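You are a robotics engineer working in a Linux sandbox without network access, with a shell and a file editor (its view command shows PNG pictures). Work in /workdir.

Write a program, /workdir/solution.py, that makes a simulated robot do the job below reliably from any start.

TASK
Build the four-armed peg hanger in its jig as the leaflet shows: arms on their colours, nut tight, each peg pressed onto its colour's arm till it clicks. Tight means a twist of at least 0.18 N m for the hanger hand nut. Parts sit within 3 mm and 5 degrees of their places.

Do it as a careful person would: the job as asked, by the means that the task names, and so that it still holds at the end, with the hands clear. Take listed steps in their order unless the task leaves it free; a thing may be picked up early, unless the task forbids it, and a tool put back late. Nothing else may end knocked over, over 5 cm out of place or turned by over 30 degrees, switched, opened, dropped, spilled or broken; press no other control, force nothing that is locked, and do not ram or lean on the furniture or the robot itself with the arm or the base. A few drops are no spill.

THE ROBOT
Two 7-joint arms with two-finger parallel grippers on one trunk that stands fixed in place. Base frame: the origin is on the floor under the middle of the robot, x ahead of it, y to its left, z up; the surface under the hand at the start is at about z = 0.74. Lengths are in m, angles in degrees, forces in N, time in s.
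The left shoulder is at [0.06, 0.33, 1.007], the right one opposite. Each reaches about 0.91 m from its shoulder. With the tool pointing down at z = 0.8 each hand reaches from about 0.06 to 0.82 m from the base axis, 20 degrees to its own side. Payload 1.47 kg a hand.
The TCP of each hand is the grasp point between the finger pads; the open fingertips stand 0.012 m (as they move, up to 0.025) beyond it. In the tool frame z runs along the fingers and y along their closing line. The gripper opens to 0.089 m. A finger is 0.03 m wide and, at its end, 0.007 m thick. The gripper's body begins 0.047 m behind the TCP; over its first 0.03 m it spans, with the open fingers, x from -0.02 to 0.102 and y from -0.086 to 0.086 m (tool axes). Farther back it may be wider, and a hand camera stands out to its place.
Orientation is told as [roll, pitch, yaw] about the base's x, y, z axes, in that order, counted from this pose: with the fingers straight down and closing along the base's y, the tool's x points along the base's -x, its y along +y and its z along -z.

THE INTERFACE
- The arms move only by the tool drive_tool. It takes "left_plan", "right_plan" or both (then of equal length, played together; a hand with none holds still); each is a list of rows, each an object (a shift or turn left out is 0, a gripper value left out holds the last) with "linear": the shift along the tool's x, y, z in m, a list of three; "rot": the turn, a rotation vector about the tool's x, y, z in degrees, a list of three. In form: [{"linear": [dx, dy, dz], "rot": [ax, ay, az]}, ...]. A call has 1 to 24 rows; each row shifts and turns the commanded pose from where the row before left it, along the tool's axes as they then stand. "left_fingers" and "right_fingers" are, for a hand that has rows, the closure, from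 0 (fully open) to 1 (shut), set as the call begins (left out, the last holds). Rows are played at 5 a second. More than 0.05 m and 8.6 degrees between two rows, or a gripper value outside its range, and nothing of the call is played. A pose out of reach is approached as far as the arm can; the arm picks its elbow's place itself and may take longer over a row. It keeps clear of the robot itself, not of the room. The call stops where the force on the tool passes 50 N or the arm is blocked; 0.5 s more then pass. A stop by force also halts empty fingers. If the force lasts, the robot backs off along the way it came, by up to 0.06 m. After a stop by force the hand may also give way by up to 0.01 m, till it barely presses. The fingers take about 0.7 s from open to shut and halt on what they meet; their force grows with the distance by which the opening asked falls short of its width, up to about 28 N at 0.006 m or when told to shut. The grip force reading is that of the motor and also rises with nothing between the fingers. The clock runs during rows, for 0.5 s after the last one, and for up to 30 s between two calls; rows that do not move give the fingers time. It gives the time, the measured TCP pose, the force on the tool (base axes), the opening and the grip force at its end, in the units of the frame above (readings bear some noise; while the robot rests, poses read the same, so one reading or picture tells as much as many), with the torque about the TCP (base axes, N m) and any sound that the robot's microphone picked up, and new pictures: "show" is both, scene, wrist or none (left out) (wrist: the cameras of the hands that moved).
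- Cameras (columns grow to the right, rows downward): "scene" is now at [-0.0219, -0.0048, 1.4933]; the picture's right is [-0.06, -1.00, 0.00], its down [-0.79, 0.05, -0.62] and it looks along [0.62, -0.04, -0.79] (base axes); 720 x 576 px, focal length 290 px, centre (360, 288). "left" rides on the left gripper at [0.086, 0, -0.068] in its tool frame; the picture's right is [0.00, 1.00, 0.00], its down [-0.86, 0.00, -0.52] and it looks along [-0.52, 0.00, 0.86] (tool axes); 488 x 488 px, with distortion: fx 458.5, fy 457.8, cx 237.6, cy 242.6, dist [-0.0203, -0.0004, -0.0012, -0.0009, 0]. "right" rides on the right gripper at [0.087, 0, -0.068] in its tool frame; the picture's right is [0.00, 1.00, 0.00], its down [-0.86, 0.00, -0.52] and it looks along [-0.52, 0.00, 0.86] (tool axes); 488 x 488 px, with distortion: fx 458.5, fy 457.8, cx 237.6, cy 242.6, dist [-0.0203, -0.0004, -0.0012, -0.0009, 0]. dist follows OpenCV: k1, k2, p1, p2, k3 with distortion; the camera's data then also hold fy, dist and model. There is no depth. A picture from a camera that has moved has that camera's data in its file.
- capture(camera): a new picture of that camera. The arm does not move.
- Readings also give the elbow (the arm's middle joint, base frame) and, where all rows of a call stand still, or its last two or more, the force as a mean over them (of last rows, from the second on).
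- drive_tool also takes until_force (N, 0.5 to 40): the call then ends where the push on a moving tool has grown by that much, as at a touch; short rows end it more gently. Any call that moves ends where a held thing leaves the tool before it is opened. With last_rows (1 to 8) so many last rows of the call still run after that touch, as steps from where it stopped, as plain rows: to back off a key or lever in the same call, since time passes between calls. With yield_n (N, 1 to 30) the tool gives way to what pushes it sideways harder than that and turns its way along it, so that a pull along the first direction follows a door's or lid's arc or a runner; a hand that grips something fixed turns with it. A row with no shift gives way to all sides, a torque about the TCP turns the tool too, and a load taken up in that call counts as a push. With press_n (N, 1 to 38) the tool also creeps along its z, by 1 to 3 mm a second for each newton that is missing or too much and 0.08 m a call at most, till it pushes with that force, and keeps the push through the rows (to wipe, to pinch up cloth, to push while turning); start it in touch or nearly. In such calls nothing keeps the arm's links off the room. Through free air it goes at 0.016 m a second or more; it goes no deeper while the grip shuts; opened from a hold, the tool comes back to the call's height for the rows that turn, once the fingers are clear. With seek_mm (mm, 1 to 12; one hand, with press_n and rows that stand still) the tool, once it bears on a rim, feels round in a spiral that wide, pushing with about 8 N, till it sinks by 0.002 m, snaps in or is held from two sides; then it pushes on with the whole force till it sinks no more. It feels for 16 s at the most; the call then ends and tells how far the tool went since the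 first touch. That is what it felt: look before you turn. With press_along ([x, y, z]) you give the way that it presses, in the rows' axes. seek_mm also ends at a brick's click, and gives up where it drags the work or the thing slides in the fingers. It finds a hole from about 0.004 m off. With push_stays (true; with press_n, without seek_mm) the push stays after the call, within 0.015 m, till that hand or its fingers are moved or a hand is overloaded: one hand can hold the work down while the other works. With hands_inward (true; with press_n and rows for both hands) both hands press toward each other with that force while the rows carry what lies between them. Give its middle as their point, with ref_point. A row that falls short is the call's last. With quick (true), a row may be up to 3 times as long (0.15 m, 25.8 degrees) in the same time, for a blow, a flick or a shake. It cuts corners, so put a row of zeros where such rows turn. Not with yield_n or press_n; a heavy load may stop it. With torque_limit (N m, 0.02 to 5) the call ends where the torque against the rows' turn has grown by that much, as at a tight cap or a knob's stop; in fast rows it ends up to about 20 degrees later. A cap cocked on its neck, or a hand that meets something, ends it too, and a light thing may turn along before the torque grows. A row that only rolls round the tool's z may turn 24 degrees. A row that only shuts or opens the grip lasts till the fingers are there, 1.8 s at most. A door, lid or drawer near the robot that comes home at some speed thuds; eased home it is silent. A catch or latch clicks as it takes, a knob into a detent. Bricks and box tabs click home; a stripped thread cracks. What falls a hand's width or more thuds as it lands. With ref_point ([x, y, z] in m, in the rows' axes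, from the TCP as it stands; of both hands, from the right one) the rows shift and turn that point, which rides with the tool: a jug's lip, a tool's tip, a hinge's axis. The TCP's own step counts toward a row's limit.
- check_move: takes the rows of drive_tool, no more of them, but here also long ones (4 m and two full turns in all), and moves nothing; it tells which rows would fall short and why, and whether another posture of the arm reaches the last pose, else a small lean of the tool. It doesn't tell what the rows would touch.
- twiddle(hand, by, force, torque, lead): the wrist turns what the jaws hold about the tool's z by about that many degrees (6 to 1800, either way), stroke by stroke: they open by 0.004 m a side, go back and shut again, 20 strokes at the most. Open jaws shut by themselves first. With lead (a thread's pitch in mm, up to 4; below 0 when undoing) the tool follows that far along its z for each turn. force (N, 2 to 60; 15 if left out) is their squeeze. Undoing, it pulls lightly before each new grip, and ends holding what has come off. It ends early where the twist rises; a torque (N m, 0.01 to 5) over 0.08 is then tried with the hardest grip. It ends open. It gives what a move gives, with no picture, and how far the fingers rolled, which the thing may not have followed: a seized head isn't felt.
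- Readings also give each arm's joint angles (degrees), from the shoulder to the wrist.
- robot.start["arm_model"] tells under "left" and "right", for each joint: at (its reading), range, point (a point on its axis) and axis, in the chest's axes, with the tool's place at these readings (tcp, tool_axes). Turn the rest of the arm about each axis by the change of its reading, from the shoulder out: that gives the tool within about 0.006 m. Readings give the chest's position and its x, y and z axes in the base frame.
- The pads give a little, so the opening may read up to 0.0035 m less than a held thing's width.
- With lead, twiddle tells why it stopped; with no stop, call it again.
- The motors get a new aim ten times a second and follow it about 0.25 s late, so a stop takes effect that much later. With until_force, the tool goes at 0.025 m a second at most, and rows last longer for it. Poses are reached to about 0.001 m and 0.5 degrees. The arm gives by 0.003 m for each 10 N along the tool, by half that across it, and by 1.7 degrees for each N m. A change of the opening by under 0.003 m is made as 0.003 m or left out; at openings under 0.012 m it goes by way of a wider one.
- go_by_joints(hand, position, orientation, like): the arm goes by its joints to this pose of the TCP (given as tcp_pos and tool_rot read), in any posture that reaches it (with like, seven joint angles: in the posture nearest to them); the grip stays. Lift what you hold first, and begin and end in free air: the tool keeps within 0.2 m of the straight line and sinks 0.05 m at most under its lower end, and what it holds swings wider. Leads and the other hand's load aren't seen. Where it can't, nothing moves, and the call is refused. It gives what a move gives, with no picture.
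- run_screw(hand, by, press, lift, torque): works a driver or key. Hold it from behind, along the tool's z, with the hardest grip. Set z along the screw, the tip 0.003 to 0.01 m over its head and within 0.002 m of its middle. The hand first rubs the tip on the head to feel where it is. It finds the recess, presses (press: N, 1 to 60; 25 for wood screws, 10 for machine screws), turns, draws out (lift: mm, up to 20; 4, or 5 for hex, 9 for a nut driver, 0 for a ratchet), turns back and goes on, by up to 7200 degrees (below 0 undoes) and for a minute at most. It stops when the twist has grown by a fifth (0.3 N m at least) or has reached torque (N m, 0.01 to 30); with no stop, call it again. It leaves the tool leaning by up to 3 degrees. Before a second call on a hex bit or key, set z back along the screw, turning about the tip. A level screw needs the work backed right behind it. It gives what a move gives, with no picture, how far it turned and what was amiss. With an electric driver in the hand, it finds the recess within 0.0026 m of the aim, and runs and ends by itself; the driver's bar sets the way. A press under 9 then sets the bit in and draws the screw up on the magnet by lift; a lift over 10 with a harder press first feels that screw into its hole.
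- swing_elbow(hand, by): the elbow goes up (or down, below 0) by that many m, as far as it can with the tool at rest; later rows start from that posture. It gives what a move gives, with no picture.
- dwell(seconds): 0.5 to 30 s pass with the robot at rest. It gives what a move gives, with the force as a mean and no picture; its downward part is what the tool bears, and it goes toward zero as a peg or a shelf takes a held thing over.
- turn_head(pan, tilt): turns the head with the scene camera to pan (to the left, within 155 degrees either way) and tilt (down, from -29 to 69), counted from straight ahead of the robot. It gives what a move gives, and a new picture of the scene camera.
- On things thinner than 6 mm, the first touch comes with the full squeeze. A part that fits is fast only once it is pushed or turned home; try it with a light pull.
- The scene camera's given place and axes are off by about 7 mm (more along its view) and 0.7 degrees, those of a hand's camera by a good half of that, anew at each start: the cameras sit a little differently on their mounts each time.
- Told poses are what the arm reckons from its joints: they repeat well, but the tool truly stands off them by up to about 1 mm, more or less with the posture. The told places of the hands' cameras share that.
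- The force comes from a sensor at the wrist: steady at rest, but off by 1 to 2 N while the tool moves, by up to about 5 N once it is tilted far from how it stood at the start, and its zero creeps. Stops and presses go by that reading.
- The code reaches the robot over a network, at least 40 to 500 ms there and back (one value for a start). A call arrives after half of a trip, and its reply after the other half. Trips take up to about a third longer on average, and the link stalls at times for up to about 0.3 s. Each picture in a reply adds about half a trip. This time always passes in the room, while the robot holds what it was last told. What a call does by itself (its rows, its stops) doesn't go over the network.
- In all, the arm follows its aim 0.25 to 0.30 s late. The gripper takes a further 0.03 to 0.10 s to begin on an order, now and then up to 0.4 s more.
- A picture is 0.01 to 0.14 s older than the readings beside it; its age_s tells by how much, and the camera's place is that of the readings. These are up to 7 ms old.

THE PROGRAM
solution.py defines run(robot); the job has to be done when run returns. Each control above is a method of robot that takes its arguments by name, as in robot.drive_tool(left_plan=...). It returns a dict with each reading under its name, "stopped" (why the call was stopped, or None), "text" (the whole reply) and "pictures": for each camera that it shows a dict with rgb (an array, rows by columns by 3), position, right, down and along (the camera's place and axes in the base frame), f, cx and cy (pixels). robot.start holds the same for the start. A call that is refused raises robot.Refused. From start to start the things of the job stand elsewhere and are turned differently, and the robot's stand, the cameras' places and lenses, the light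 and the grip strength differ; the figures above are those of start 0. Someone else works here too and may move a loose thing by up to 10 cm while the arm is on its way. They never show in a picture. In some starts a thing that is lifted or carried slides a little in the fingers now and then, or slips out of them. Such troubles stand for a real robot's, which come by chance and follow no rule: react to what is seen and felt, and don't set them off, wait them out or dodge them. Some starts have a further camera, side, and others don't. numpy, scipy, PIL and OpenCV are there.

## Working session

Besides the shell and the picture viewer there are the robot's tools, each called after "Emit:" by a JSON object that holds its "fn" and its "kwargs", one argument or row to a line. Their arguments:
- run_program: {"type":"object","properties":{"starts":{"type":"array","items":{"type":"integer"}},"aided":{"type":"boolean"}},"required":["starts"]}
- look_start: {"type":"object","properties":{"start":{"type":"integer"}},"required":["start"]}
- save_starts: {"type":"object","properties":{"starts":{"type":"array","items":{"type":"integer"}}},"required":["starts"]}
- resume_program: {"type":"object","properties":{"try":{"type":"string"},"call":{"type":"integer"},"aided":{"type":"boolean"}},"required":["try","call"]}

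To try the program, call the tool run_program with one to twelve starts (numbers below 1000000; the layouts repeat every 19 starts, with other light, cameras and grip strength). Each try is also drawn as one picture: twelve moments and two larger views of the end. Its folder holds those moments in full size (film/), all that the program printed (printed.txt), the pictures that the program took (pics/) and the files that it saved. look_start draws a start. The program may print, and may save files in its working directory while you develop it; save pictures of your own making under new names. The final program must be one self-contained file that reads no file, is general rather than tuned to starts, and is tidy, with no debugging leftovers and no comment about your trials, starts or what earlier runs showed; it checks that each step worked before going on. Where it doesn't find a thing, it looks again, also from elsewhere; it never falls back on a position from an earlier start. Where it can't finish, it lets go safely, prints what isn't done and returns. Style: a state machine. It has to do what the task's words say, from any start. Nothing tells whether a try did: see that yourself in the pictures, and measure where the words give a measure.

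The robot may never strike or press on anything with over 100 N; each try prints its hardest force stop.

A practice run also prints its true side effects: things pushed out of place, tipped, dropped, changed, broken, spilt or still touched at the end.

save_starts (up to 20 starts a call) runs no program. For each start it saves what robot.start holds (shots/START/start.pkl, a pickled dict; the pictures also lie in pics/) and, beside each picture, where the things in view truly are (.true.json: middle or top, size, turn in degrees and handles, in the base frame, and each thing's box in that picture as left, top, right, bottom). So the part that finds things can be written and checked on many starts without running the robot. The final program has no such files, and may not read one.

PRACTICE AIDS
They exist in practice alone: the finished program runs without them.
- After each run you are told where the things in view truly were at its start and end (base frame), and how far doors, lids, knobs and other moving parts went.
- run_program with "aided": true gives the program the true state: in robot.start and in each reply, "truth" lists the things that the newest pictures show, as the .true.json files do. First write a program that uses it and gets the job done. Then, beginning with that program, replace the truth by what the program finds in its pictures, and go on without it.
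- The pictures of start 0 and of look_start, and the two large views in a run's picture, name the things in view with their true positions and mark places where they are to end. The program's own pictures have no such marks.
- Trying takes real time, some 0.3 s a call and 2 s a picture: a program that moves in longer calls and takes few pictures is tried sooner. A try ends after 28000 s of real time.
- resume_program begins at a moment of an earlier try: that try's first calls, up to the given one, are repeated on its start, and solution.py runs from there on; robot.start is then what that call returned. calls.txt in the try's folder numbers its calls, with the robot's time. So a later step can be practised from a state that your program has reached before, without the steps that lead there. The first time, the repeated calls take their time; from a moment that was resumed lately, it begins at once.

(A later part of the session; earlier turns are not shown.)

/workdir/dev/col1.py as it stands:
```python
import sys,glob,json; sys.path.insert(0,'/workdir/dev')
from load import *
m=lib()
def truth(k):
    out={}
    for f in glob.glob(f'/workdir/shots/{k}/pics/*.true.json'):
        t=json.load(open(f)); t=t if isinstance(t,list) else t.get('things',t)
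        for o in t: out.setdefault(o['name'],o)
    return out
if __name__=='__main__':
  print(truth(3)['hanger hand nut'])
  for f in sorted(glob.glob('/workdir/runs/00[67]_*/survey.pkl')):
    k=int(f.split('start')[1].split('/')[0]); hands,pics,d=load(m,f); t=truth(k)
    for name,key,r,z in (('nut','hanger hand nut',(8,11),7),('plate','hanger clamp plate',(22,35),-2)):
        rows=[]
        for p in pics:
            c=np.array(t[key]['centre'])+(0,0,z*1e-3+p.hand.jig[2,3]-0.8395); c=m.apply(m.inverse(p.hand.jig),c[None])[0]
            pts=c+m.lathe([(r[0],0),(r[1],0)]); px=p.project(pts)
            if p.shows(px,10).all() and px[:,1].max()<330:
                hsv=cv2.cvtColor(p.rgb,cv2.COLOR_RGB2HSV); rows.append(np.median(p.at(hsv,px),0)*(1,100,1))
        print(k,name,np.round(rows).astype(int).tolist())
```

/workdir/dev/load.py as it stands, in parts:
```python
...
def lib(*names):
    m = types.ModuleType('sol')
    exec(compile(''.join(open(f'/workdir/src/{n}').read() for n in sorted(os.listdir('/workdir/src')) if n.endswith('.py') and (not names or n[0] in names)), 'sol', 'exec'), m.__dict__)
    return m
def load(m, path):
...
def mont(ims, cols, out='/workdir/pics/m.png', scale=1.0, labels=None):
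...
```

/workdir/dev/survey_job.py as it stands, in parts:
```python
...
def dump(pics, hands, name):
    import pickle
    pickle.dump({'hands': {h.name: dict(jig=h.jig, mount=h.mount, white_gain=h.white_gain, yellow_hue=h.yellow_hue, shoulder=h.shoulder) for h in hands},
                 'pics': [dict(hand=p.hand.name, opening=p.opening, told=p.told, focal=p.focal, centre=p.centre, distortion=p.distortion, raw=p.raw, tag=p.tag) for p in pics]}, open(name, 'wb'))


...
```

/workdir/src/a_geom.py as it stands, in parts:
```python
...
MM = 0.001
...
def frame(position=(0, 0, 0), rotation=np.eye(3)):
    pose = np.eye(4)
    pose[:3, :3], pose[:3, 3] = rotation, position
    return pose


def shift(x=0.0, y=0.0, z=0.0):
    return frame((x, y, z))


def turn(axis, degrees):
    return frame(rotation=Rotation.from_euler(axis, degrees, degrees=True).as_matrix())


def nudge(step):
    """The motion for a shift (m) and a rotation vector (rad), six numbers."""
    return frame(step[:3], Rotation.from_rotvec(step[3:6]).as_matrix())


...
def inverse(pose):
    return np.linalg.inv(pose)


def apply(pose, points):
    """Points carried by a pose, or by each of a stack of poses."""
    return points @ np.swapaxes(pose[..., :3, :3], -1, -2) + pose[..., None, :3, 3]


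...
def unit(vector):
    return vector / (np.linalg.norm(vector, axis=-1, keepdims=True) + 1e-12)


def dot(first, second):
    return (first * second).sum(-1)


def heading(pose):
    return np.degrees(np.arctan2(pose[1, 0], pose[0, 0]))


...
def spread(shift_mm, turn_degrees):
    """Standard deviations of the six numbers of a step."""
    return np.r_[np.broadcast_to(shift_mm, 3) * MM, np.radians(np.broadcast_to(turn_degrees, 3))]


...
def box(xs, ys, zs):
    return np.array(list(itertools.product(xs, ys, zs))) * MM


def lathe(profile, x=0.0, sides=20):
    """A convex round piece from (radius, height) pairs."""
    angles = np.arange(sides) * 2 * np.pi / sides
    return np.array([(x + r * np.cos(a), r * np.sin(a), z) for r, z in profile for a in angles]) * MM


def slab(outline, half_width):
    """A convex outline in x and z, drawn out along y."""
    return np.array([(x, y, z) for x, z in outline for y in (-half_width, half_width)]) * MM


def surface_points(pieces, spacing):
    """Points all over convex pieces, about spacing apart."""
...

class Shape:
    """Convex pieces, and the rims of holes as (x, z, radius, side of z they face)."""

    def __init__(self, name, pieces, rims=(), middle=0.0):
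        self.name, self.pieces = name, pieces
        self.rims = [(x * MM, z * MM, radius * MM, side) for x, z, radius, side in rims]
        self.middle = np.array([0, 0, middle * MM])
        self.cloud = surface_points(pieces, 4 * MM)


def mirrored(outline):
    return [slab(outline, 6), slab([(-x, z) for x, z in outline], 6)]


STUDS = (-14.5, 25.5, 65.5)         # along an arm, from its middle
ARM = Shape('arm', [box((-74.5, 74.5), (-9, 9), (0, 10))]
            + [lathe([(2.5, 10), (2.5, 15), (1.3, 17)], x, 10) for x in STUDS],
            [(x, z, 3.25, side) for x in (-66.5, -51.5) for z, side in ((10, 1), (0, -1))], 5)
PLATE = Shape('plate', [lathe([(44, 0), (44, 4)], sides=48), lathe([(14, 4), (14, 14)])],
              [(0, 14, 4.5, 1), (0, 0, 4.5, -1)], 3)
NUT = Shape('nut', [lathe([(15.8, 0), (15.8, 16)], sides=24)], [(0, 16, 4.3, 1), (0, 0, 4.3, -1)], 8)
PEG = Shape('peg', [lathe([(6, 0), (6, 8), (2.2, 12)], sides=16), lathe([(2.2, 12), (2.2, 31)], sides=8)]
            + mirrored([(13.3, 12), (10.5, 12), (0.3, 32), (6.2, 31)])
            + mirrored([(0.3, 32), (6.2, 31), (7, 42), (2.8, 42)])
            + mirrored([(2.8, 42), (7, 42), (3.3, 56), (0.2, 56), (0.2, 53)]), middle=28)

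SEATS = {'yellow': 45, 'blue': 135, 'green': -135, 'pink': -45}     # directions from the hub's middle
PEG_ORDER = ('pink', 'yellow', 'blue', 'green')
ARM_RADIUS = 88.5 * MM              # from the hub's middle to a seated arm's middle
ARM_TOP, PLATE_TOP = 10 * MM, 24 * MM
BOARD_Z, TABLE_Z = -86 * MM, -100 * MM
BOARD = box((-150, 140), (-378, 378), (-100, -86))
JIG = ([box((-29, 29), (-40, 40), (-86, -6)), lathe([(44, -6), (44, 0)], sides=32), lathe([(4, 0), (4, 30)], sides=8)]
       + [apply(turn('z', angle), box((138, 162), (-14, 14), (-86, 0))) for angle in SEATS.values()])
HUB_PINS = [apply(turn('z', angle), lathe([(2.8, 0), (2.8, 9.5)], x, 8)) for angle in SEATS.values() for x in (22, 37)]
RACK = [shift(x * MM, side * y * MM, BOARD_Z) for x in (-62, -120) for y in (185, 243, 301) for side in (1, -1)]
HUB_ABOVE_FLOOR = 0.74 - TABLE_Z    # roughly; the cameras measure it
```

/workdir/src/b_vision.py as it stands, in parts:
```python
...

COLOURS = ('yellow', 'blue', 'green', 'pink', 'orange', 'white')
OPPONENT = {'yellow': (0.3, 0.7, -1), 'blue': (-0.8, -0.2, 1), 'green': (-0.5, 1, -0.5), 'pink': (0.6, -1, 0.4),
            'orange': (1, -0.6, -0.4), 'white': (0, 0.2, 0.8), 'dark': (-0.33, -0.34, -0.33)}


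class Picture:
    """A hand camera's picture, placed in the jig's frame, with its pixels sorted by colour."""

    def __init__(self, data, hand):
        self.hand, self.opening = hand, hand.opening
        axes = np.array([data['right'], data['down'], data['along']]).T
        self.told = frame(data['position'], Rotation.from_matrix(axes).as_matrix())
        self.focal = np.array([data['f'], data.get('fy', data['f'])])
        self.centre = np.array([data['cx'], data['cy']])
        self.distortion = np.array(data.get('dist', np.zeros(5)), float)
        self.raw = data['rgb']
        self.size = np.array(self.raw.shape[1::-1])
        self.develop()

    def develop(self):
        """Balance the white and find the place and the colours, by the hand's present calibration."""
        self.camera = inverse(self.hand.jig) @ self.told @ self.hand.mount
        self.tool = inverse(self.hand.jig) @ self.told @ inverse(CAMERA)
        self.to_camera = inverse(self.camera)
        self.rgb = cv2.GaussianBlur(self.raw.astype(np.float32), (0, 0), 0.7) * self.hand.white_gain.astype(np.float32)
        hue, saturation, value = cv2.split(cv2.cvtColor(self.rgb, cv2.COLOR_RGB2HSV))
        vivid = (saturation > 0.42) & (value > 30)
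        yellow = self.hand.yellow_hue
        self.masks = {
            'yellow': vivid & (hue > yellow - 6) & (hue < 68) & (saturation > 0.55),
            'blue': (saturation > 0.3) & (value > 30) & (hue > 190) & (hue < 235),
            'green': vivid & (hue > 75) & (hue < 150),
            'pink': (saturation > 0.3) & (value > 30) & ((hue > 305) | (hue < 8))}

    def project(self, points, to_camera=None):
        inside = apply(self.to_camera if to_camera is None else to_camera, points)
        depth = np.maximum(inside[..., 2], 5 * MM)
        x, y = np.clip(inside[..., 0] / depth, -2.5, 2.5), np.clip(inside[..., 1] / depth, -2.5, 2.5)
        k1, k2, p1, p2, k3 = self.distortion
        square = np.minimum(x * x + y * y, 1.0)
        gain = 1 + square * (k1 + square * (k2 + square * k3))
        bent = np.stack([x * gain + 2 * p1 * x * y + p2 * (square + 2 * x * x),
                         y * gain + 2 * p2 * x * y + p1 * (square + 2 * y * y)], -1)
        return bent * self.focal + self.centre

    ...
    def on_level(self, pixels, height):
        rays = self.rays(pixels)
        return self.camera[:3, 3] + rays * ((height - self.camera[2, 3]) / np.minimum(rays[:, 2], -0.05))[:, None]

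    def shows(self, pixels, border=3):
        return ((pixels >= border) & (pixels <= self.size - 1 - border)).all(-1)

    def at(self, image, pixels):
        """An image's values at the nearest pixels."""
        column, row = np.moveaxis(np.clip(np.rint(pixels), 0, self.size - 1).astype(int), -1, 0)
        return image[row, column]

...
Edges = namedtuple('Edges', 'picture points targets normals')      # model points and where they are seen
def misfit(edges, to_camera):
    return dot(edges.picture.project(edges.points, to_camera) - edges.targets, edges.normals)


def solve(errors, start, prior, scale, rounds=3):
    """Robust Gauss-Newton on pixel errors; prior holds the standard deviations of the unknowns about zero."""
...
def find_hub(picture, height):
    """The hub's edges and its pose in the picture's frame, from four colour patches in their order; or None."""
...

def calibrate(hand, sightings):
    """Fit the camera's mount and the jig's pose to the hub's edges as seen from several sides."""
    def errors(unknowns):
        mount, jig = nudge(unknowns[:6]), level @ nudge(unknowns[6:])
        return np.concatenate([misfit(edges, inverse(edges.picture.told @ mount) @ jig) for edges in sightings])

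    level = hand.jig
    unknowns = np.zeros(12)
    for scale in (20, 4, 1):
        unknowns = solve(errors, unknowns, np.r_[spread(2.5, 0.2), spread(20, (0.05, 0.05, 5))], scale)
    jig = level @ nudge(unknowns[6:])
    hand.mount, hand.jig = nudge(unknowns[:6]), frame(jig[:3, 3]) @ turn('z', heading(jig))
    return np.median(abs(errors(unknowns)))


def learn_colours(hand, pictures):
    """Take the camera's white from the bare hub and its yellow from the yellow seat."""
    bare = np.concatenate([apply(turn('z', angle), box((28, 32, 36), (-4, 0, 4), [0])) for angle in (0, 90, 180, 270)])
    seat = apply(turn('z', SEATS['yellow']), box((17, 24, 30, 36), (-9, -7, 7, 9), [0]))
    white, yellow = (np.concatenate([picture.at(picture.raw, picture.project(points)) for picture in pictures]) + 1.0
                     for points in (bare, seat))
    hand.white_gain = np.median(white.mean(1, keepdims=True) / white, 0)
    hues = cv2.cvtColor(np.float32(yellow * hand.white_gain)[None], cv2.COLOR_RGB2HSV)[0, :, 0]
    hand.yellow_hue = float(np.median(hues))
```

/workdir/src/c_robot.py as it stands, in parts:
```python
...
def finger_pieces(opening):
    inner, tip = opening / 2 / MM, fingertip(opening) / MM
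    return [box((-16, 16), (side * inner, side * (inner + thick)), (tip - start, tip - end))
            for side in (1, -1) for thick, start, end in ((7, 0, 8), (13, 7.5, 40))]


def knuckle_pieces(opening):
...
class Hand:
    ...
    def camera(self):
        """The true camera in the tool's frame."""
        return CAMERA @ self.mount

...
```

View /workdir/pics/m.png

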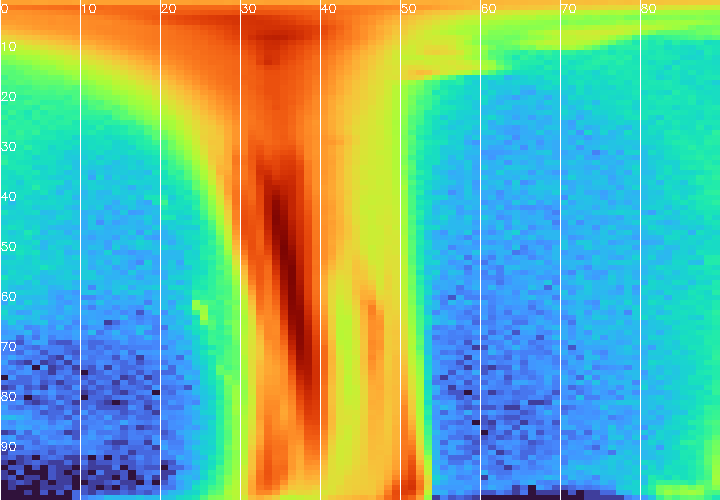

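```bash
cd /workdir && python3 - <<'E'
s=open('src/b_vision.py').read()
a=s.index("COLOURS = "); b=s.index("    def project(")
s=s[:a]+'''OPPONENT = {'yellow': (0.3, 0.7, -1), 'blue': (-0.8, -0.2, 1), 'green': (-0.5, 1, -0.5), 'pink': (0.6, -1, 0.4),
            'orange': (1, -0.9, -0.1), 'white': (0, 0.2, 0.8), 'dark': (-0.33, -0.34, -0.33)}


class Picture:
    """A hand camera's picture, placed in the jig's frame, with its pixels sorted by colour."""

    def __init__(self, data, hand):
        self.hand, self.opening = hand, hand.opening
        axes = np.array([data['right'], data['down'], data['along']]).T
        self.told = frame(data['position'], Rotation.from_matrix(axes).as_matrix())
        self.focal = np.array([data['f'], data.get('fy', data['f'])])
        self.centre = np.array([data['cx'], data['cy']])
        self.distortion = np.array(data.get('dist', np.zeros(5)), float)
        self.raw = data['rgb']
        self.size = np.array(self.raw.shape[1::-1])
        self.develop()

    def develop(self):
        """Balance the white and find the place and the colours, by the hand's present calibration."""
        self.camera = inverse(self.hand.jig) @ self.told @ self.hand.mount
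        self.tool = inverse(self.hand.jig) @ self.told @ inverse(self.hand.told_mount)
        self.to_camera = inverse(self.camera)
        self.rgb = cv2.GaussianBlur(self.raw.astype(np.float32), (0, 0), 0.7) * self.hand.white_gain.astype(np.float32)
        hue, saturation, value = cv2.split(cv2.cvtColor(self.rgb, cv2.COLOR_RGB2HSV))
        chroma = saturation * value
        off_wood = hue - (29.5 + 11.5 * saturation)
        self.masks = {
            'yellow': (off_wood > 6.5) & (hue < 68) & (saturation > 0.25) & (chroma > 18),
            'blue': (hue > 185) & (hue < 235) & (saturation > 0.24) & (chroma > 12) & (chroma > 62 - 110 * saturation),
            'green': (hue > 72) & (hue < 155) & (saturation > 0.18) & (chroma > 14),
            'pink': ((hue > 305) | (hue < 8)) & (saturation > 0.2) & (chroma > 16),
            'orange': (off_wood < -4.5) & (hue > 10) & (saturation > 0.5) & (chroma > 35)}
        self.wood = (abs(off_wood) < 5) & (saturation > 0.28) & (chroma > 15)
        self.paleness = np.where(saturation < 0.2, value, 0)

'''+s[b:]
a=s.index("def calibrate(")
s=s[:a]+'''def calibrate(hand, sightings):
    """Fit the camera's mount and the jig's place on its level to the hub's edges as seen from several sides."""
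    def errors(unknowns):
        mount, jig = nudge(unknowns[:6]), level @ nudge(unknowns[6:])
        return np.concatenate([misfit(edges, inverse(edges.picture.told @ mount) @ jig) for edges in sightings])

    level = hand.jig
    unknowns = np.zeros(12)
    for scale in (20, 4, 1):
        unknowns = solve(errors, unknowns, np.r_[spread(2.5, 0.2), spread((20, 20, 0.01), (0.05, 0.05, 5))], scale)
    jig = level @ nudge(unknowns[6:])
    hand.mount, hand.jig = nudge(unknowns[:6]), frame(jig[:3, 3]) @ turn('z', heading(jig))
    for edges in sightings:
        edges.picture.develop()
    return np.median(abs(errors(unknowns)))


def white_gain(pictures):
    """The gains that make the bare parts of the hub grey."""
    bare = np.concatenate([apply(turn('z', angle), box((28, 32, 36), (-4, 0, 4), [0])) for angle in (0, 90, 180, 270)])
    white = np.concatenate([picture.at(picture.raw, picture.project(bare)) for picture in pictures]) + 1.0
    return np.median(white.mean(1, keepdims=True) / white, 0)


# ---------------------------------------------------------------- measuring a part

Fit = namedtuple('Fit', 'pose support count')       # support: the share of the outline that is seen where it should be


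def covered(picture, pieces):
    """The pixels that convex pieces take up."""
    mask = np.zeros(picture.raw.shape[:2], np.uint8)
    for piece in pieces:
        if apply(picture.to_camera, piece)[:, 2].min() > 5 * MM:
            cv2.fillConvexPoly(mask, cv2.convexHull(np.rint(picture.project(piece) * 16).astype(np.int32)), 1, shift=4)
    return mask


def outline(picture, shape, pose, spacing=4.0):
    """Points of a shape that lie on its outline in a picture, and the outward normals in the picture."""
    to_camera, points, normals = picture.to_camera @ pose, [], []
    for piece in shape.pieces:
        pixels = picture.project(piece, to_camera)
        ring = cv2.convexHull(pixels.astype(np.float32), returnPoints=False)[:, 0]
        sides = pixels[np.roll(ring, -1)] - pixels[ring]
        reached = np.r_[0, np.cumsum(np.linalg.norm(sides, axis=1))]
        stations = np.arange(spacing / 2, reached[-1], max(spacing, reached[-1] / 250))
        side = np.searchsorted(reached, stations) - 1
        share = ((stations - reached[side]) / np.diff(reached)[side])[:, None]
        points.append(piece[ring[side]] * (1 - share) + piece[np.roll(ring, -1)[side]] * share)
        normals.append(unit(sides[side, ::-1] * (1, -1)))
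    points, normals = np.concatenate(points), np.concatenate(normals)
    own = covered(picture, [apply(pose, piece) for piece in shape.pieces])
    pixels = picture.project(points, to_camera)
    outer = (picture.at(own, pixels + 2 * normals) == 0) & (picture.at(own, pixels + 4 * normals) == 0)
    return points[outer], normals[outer]


def rims(picture, shape, pose):
    """Points on the rims of the holes that face the camera, and the normals that lead out of the holes."""
    to_camera, points, normals = picture.to_camera @ pose, [np.zeros((0, 3))], [np.zeros((0, 2))]
    ring = lathe([(1 / MM, 0)], sides=14)
    for x, z, radius, side in shape.rims:
        if side * unit(inverse(to_camera)[:3, 3] - (x, 0, z))[2] > 0.45:
            points.append((x, 0, z) + radius * ring)
            pixels = picture.project(points[-1], to_camera)
            across = unit(np.roll(pixels, 1, 0) - np.roll(pixels, -1, 0))[:, ::-1] * (1, -1)
            normals.append(across * np.sign(dot(across, pixels - pixels.mean(0)))[:, None])
    return np.concatenate(points), np.concatenate(normals)


def hidden(eye, points, planes, behind):
    """Which lines of sight to points pass through a convex piece before them or, with behind, anywhere."""
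    start = (planes[:, :3] @ eye + planes[:, 3])[:, None]
    rate = planes[:, :3] @ (points - eye).T
    crossing = -start / np.where(abs(rate) < 1e-12, 1e-12, rate)
    enters = np.where(rate < 0, crossing, 0).max(0)
    leaves = np.where(rate >= 0, crossing, np.inf).min(0)
    return (enters < leaves) & (behind | (enters < 1 - 3 * MM / np.linalg.norm(points - eye, axis=1)))


def screens(picture, shape, colour, pose, others):
    """What may hide a part or blend with it: the fingers and the other (colour, piece) pairs near the line of sight."""
    eye, found = picture.camera[:3, 3], []
    middle = apply(pose, shape.middle[None])[0] - eye
    fingers = [(None, apply(picture.tool, piece)) for piece in finger_pieces(picture.opening) + knuckle_pieces(picture.opening)]
    for tint, piece in fingers + others:
        centre = piece.mean(0)
        size = np.linalg.norm(piece - centre, axis=1).max()
        widths = np.arcsin(np.minimum(1, [(shape.size + 15 * MM) / np.linalg.norm(middle), size / np.linalg.norm(centre - eye)]))
        if dot(unit(middle), unit(centre - eye)) > np.cos(widths.sum()):
            planes = np.unique(ConvexHull(piece).equations.round(6), axis=0) - (0, 0, 0, 0.7 * MM)
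            found.append((planes, tint == colour))
    return found


def part_edges(picture, shape, colour, pose, blinds, reach):
    """The edges of a part that are found near where they should be, and how many were looked for."""
    found, sought = [], 0
    for signal, (points, normals) in ((colour, outline(picture, shape, pose)), ('dark', rims(picture, shape, pose))):
        placed = apply(pose, points)
        pixels = picture.project(placed)
        usable = picture.shows(pixels, 6)
        for planes, blends in blinds:
            usable &= ~hidden(picture.camera[:3, 3], placed, planes, blends and signal != 'dark')
        points, pixels, normals = points[usable], pixels[usable], normals[usable]
        if len(points) and (signal != 'dark' or reach < 4):
            offsets, good = picture.edges(signal, pixels, normals, reach)
            found.append((points[good], (pixels + normals * offsets[:, None])[good], normals[good]))
            sought += len(points)
    return (Edges(picture, *map(np.concatenate, zip(*found))) if found else None), sought


def measure(shape, colour, guess, prior, pictures, others, reaches=(10, 6, 3, 2)):
    """Fit a part's outline to pictures, from a guess whose errors are about prior."""
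    blinds = [screens(picture, shape, colour, guess, others) for picture in pictures]
    step = np.zeros(6)

    def errors(trial):
        pose = guess @ nudge(trial)
        return np.concatenate([misfit(edges, edges.picture.to_camera @ pose) for edges in sightings])

    for reach in reaches:
        found = [part_edges(picture, shape, colour, guess @ nudge(step), blind, reach) for picture, blind in zip(pictures, blinds)]
        sightings = [edges for edges, _ in found if edges is not None and len(edges.points)]
        if not sightings:
            return Fit(guess, 0.0, 0)
        step = solve(errors, step, prior / 2, reach / 2.5)
    count = int((abs(errors(step)) < 1.2).sum())
    return Fit(guess @ nudge(step), count / sum(sought for _, sought in found), count)


def likeness(shape, pose, pictures):
    """How well the holes and studs that a pose lets see stand out from the smooth faces."""
    score = 0.0
    for picture in pictures:
        eye = apply(inverse(pose), picture.camera[None, :3, 3])[0]
        for x, z, side in shape.marks:
            pixels = picture.project(apply(pose, lathe([(1.5, z), (3, z), (4.5, z)], x, 12)))
            if side * unit(eye - (x * MM, 0, z * MM))[2] > 0.3 and picture.shows(pixels).all():
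                brightness = picture.at(picture.rgb, pixels).max(1)
                score += np.clip(brightness.std() / brightness.mean() / 0.05 - 1, -1, 1)
    return score


# ---------------------------------------------------------------- finding a part

def unexplained(picture, colour, others):
    """The pixels of a colour that no known thing accounts for, and the pixels behind which something may hide."""
    fingers = [apply(picture.tool, piece) for piece in finger_pieces(picture.opening) + knuckle_pieces(picture.opening)]
    grow = np.ones((7, 7), np.uint8)
    alike = cv2.dilate(covered(picture, [piece for tint, piece in others if tint in (colour, 'any')]), grow)
    blind = cv2.dilate(covered(picture, fingers + [piece for _, piece in others]), grow)
    mask = white_discs(picture) if colour == 'white' else picture.masks[colour].astype(np.uint8)
    mask = cv2.morphologyEx(mask & ~alike, cv2.MORPH_OPEN, np.ones((3, 3), np.uint8))
    return cv2.morphologyEx(mask, cv2.MORPH_CLOSE, np.ones((5, 5), np.uint8)), blind


def white_discs(picture):
    """Pale patches about the plate's size that stand out from their surroundings at some brightness."""
    discs = np.zeros(picture.paleness.shape, np.uint8)
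    for level in np.geomspace(70, 220, 9):
        pale = cv2.morphologyEx((picture.paleness > level).astype(np.uint8), cv2.MORPH_OPEN, np.ones((3, 3), np.uint8))
        for contour in cv2.findContours(pale, cv2.RETR_EXTERNAL, cv2.CHAIN_APPROX_SIMPLE)[0]:
            if cv2.contourArea(contour) > 400:
                flat = np.float32(picture.on_level(contour[:, 0], BOARD_Z)[:, :2])
                radius = cv2.minEnclosingCircle(flat)[1]
                if 33 * MM < radius < 62 * MM and cv2.contourArea(flat) > 0.4 * np.pi * radius ** 2:
                    cv2.fillConvexPoly(discs, cv2.convexHull(contour), 1)
    return discs


def carve(points, views):
    """For each point, how many views show the colour there; 0 where a view shows something else."""
    votes = np.zeros(len(points), int)
    alive = np.arange(len(points))
    for picture, mask, blind in views:
        pixels = picture.project(points[alive])
        inside = picture.shows(pixels, 0)
        hit = inside & (picture.at(mask, pixels) > 0)
        votes[alive[hit]] += 1
        near = picture.at(cv2.dilate(mask, np.ones((5, 5), np.uint8)) | blind, pixels) > 0
        votes[alive[inside & ~near]] = 0
        alive = alive[near | ~inside]
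    return votes


def clumps(points, votes, spacing):
    """The groups of neighbouring points with votes, the best seen first."""
    points, votes = points[votes > 0], votes[votes > 0]
    if not len(points):
        return []
    cells = np.floor((points - points.min(0)) / (2.5 * spacing)).astype(int)
    grid = np.zeros(cells.max(0) + 1, bool)
    grid[tuple(cells.T)] = True
    labels = ndimage.label(grid, np.ones((3, 3, 3)))[0][tuple(cells.T)]
    weights = np.bincount(labels, votes ** 2)
    return [points[labels == label] for label in np.argsort(-weights) if (labels == label).sum() >= 12]


def recognise(shape, colour, clump, pictures, others):
    """The pose of a part that fills a clump of points, out of all the ways in which it may lie."""
    middle = clump.mean(0)
    along = np.linalg.svd((clump - middle) * (1, 1, 0.5), full_matrices=False)[2][0]
    across = unit(np.cross((0, 0, 1), along))
    extent = np.percentile((clump - middle) @ along, (0.5, 99.5))
    slack = shape.size - np.ptp(extent) / 2
    fits = []
    for offset in (0, -slack, slack) if shape is ARM and abs(slack) > 6 * MM else (0,):
        place = frame(middle + (extent.mean() + offset) * along, np.c_[along, across, np.cross(along, across)])
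        for posture in shape.postures:
            guess = place @ posture @ frame(-shape.middle)
            fits.append(measure(shape, colour, guess, spread(8, 25), pictures, others, (14, 9, 5, 2)))
    fits.sort(key=lambda fit: -fit.support * fit.count)
    twins = [measure(shape, colour, fit.pose @ flip, spread(4, 10), pictures, others, (5, 3, 2))
             for fit in fits[:2] for flip in shape.look_alikes]
    most = max(fit.count for fit in twins) + 1
    return max(twins, key=lambda fit: fit.support + fit.count / most + 0.04 * likeness(shape, fit.pose, pictures))


def find_leaflet(pictures):
    """The leaflet and its stand as a wedge, from the line where its paper meets the table; or None."""
    points = []
    for picture in pictures:
        paper = cv2.morphologyEx((picture.paleness > 75).astype(np.uint8), cv2.MORPH_OPEN, np.ones((3, 3), np.uint8))
        border = (cv2.dilate(picture.wood.astype(np.uint8), np.ones((5, 5), np.uint8)) & paper) > 0
        if border.any():
            points.append(picture.on_level(np.argwhere(border)[:, ::-1], TABLE_Z))
    points = np.concatenate(points + [np.zeros((0, 3))])
    points = points[(points[:, 0] > 0.15) & (points[:, 0] < 0.42) & (abs(points[:, 1]) < 0.4)]
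    best = 0, None, None
    for angle in np.arange(-25, 25.1, 0.5):
        depth, width = apply(turn('z', -angle), points)[:, :2].T
        counts, steps = np.histogram(depth, np.arange(0.1, 0.5, 2 * MM))
        counts = np.convolve(counts, (1, 1, 1), 'same')
        if counts.max() > best[0]:
            foot = steps[counts.argmax()] + MM
            best = counts.max(), turn('z', angle) @ shift(foot), width[abs(depth - foot) < 3 * MM]
    count, place, widths = best
    if count < 300:
        return None
    low, high = np.percentile(widths, (0.5, 99.5))
    unseen = max(0.0, LEAFLET_WIDTH - (high - low)) + 10 * MM
    return apply(place, np.array([(x, y, TABLE_Z + z) for x, z in LEAFLET_SIDE for y in (low - unseen, high + unseen)]))
'''
open('src/b_vision.py','w').write(s)

s=open('src/a_geom.py').read()
a=s.index("class Shape:"); b=s.index("SEATS = ")
s=s[:a]+'''class Shape:
    """A kind of part.

    pieces are convex, and so are the fewer blocks that enclose them. rims are the holes as (x, z, radius,
    side of z they face), marks the holes and studs as (x, z, side). postures are the ways to lie that a search
    tries, its longest side along x; look_alikes are the turns that leave the outline nearly as it is.
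    """

    def __init__(self, name, pieces, blocks, height, postures, look_alikes=(), rims=(), marks=()):
        self.name, self.pieces, self.blocks, self.marks = name, pieces, blocks, marks
        self.rims = [(x * MM, z * MM, radius * MM, side) for x, z, radius, side in rims]
        self.middle = np.array([0, 0, height / 2 * MM])
        self.postures = [turn('zxy', angles) for angles in postures]
        self.look_alikes = [np.eye(4)] + [frame(self.middle) @ turn(axis, 180) @ frame(-self.middle) for axis in look_alikes]
        self.cloud = surface_points(pieces, 4 * MM)
        self.size = np.linalg.norm(self.cloud - self.middle, axis=1).max()


def mirrored(outline):
    return [slab(outline, 6), slab([(-x, z) for x, z in outline], 6)]


STUDS, HOLES = (-14.5, 25.5, 65.5), (-66.5, -51.5)      # along an arm, from its middle
BAR = box((-74.5, 74.5), (-9, 9), (0, 10))
ARM = Shape('arm', [BAR] + [lathe([(2.5, 10), (2.5, 15), (1.3, 17)], x, 10) for x in STUDS], [BAR], 10,
            [(0, roll, 0) for roll in (0, 45, 90, 135)], 'xyz',
            [(x, z, 3.25, side) for x in HOLES for z, side in ((10, 1), (0, -1))],
            [(x, z, side) for x in HOLES for z, side in ((10, 1), (0, -1))] + [(x, 12, 1) for x in STUDS])
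PLATE = Shape('clamp plate', [lathe([(44, 0), (44, 4)], sides=48), lathe([(14, 4), (14, 14)])],
              [lathe([(44.5, 0), (44.5, 4)]), lathe([(14.5, 4), (14.5, 14)], sides=12)], 4,
              [(0, 0, 0), (0, 18, 0), (0, -18, 0), (0, 0, 18), (0, 0, -18)], 'x', [(0, 14, 4.5, 1), (0, 0, 4.5, -1)])
NUT = Shape('nut', [lathe([(15.8, 0), (15.8, 16)], sides=24)], [lathe([(16.5, 0), (16.5, 16)], sides=12)], 16,
            [(0, 0, 0), (0, 45, 0), (0, -45, 0), (0, 0, 45), (0, 0, -45), (0, 90, 0), (0, 0, 90)], '',
            [(0, 16, 4.3, 1), (0, 0, 4.3, -1)])
PEG = Shape('peg', [lathe([(6, 0), (6, 8), (2.2, 12)], sides=16), lathe([(2.2, 12), (2.2, 31)], sides=8)]
            + mirrored([(13.3, 12), (10.5, 12), (0.3, 32), (6.2, 31)])
            + mirrored([(0.3, 32), (6.2, 31), (7, 42), (2.8, 42)])
            + mirrored([(2.8, 42), (7, 42), (3.3, 56), (0.2, 56), (0.2, 53)]),
            [slab([(side * x, z) for x, z in ((6, 0), (13.3, 12), (7, 42), (3.3, 56)) for side in (1, -1)], 6)], 56,
            [(yaw, 0, pitch) for pitch in (90, -90) for yaw in (0, 90)])

'''+s[b:]
s=s.replace("HUB_ABOVE_FLOOR","LEAFLET_WIDTH, LEAFLET_SIDE = 0.43, ((-0.002, 0), (0.15, 0.275), (0.3, 0))\nHUB_ABOVE_FLOOR")
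open('src/a_geom.py','w').write(s)
E
cat > dev/v1.py <<'E'
import sys,glob,json,time; sys.path.insert(0,'/workdir/dev')
from load import *
from col1 import truth
m=lib(); MM=1e-3
PAL=dict(yellow=(255,255,0),blue=(0,90,255),green=(0,255,0),pink=(255,0,160),orange=(255,110,0))
def get(k):
    f=glob.glob(f'/workdir/runs/00[67]_start{k}/survey.pkl')[0]
    d=pickle.load(open(f,'rb'))
    for h in d['hands'].values(): h['told_mount']=m.CAMERA
    pickle.dump(d,open(f,'wb'))
    hands,pics,d=load(m,f)
    for n,h in hands.items():
        s=[r[0] for p in pics if p.hand is h and p.tag=='hub' for r in [m.find_hub(p,0)] if r]
        h.jig[2,3]=0.8395 if n=='left' else 0.8383
        m.calibrate(h,s)
    for p in pics: p.develop()
    return hands,pics
def paint(p):
    im=np.uint8(np.clip(p.rgb,0,255)*0.5)
    for c,v in PAL.items(): im[p.masks[c]]=v
    im[m.white_discs(p)>0]=255
    return im
if __name__=='__main__':
    ims=[];lab=[]
    for k,sel in ((3,(5,9,10,16,19)),(7,(5,6,9,17,19)),(12,(5,10,16,17,19)),(14,(7,9,10,16,20))):
        hands,pics=get(k)
        L=m.find_leaflet([p for p in pics if p.tag=='over']); print(k,(L[:2]/MM).round())
        for i in sel:
            im=paint(pics[i]); q=pics[i].project(np.linspace(L[0],L[1],20)); cv2.polylines(im,[np.int32(q)],False,(255,0,0),2)
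            ims.append(im); lab.append(f'{k}:{i}')
    mont(ims,5,scale=0.6,labels=lab)
E
python3 dev/v1.py
```

```text
3 [[ 234. -252. -100.]
 [ 262.  198. -100.]]
7 [[ 206. -291. -100.]
 [ 202.  163. -100.]]
12 [[ 246. -155. -100.]
 [ 226.  295. -100.]]
14 [[ 178. -139. -100.]
 [ 272.  305. -100.]]
```

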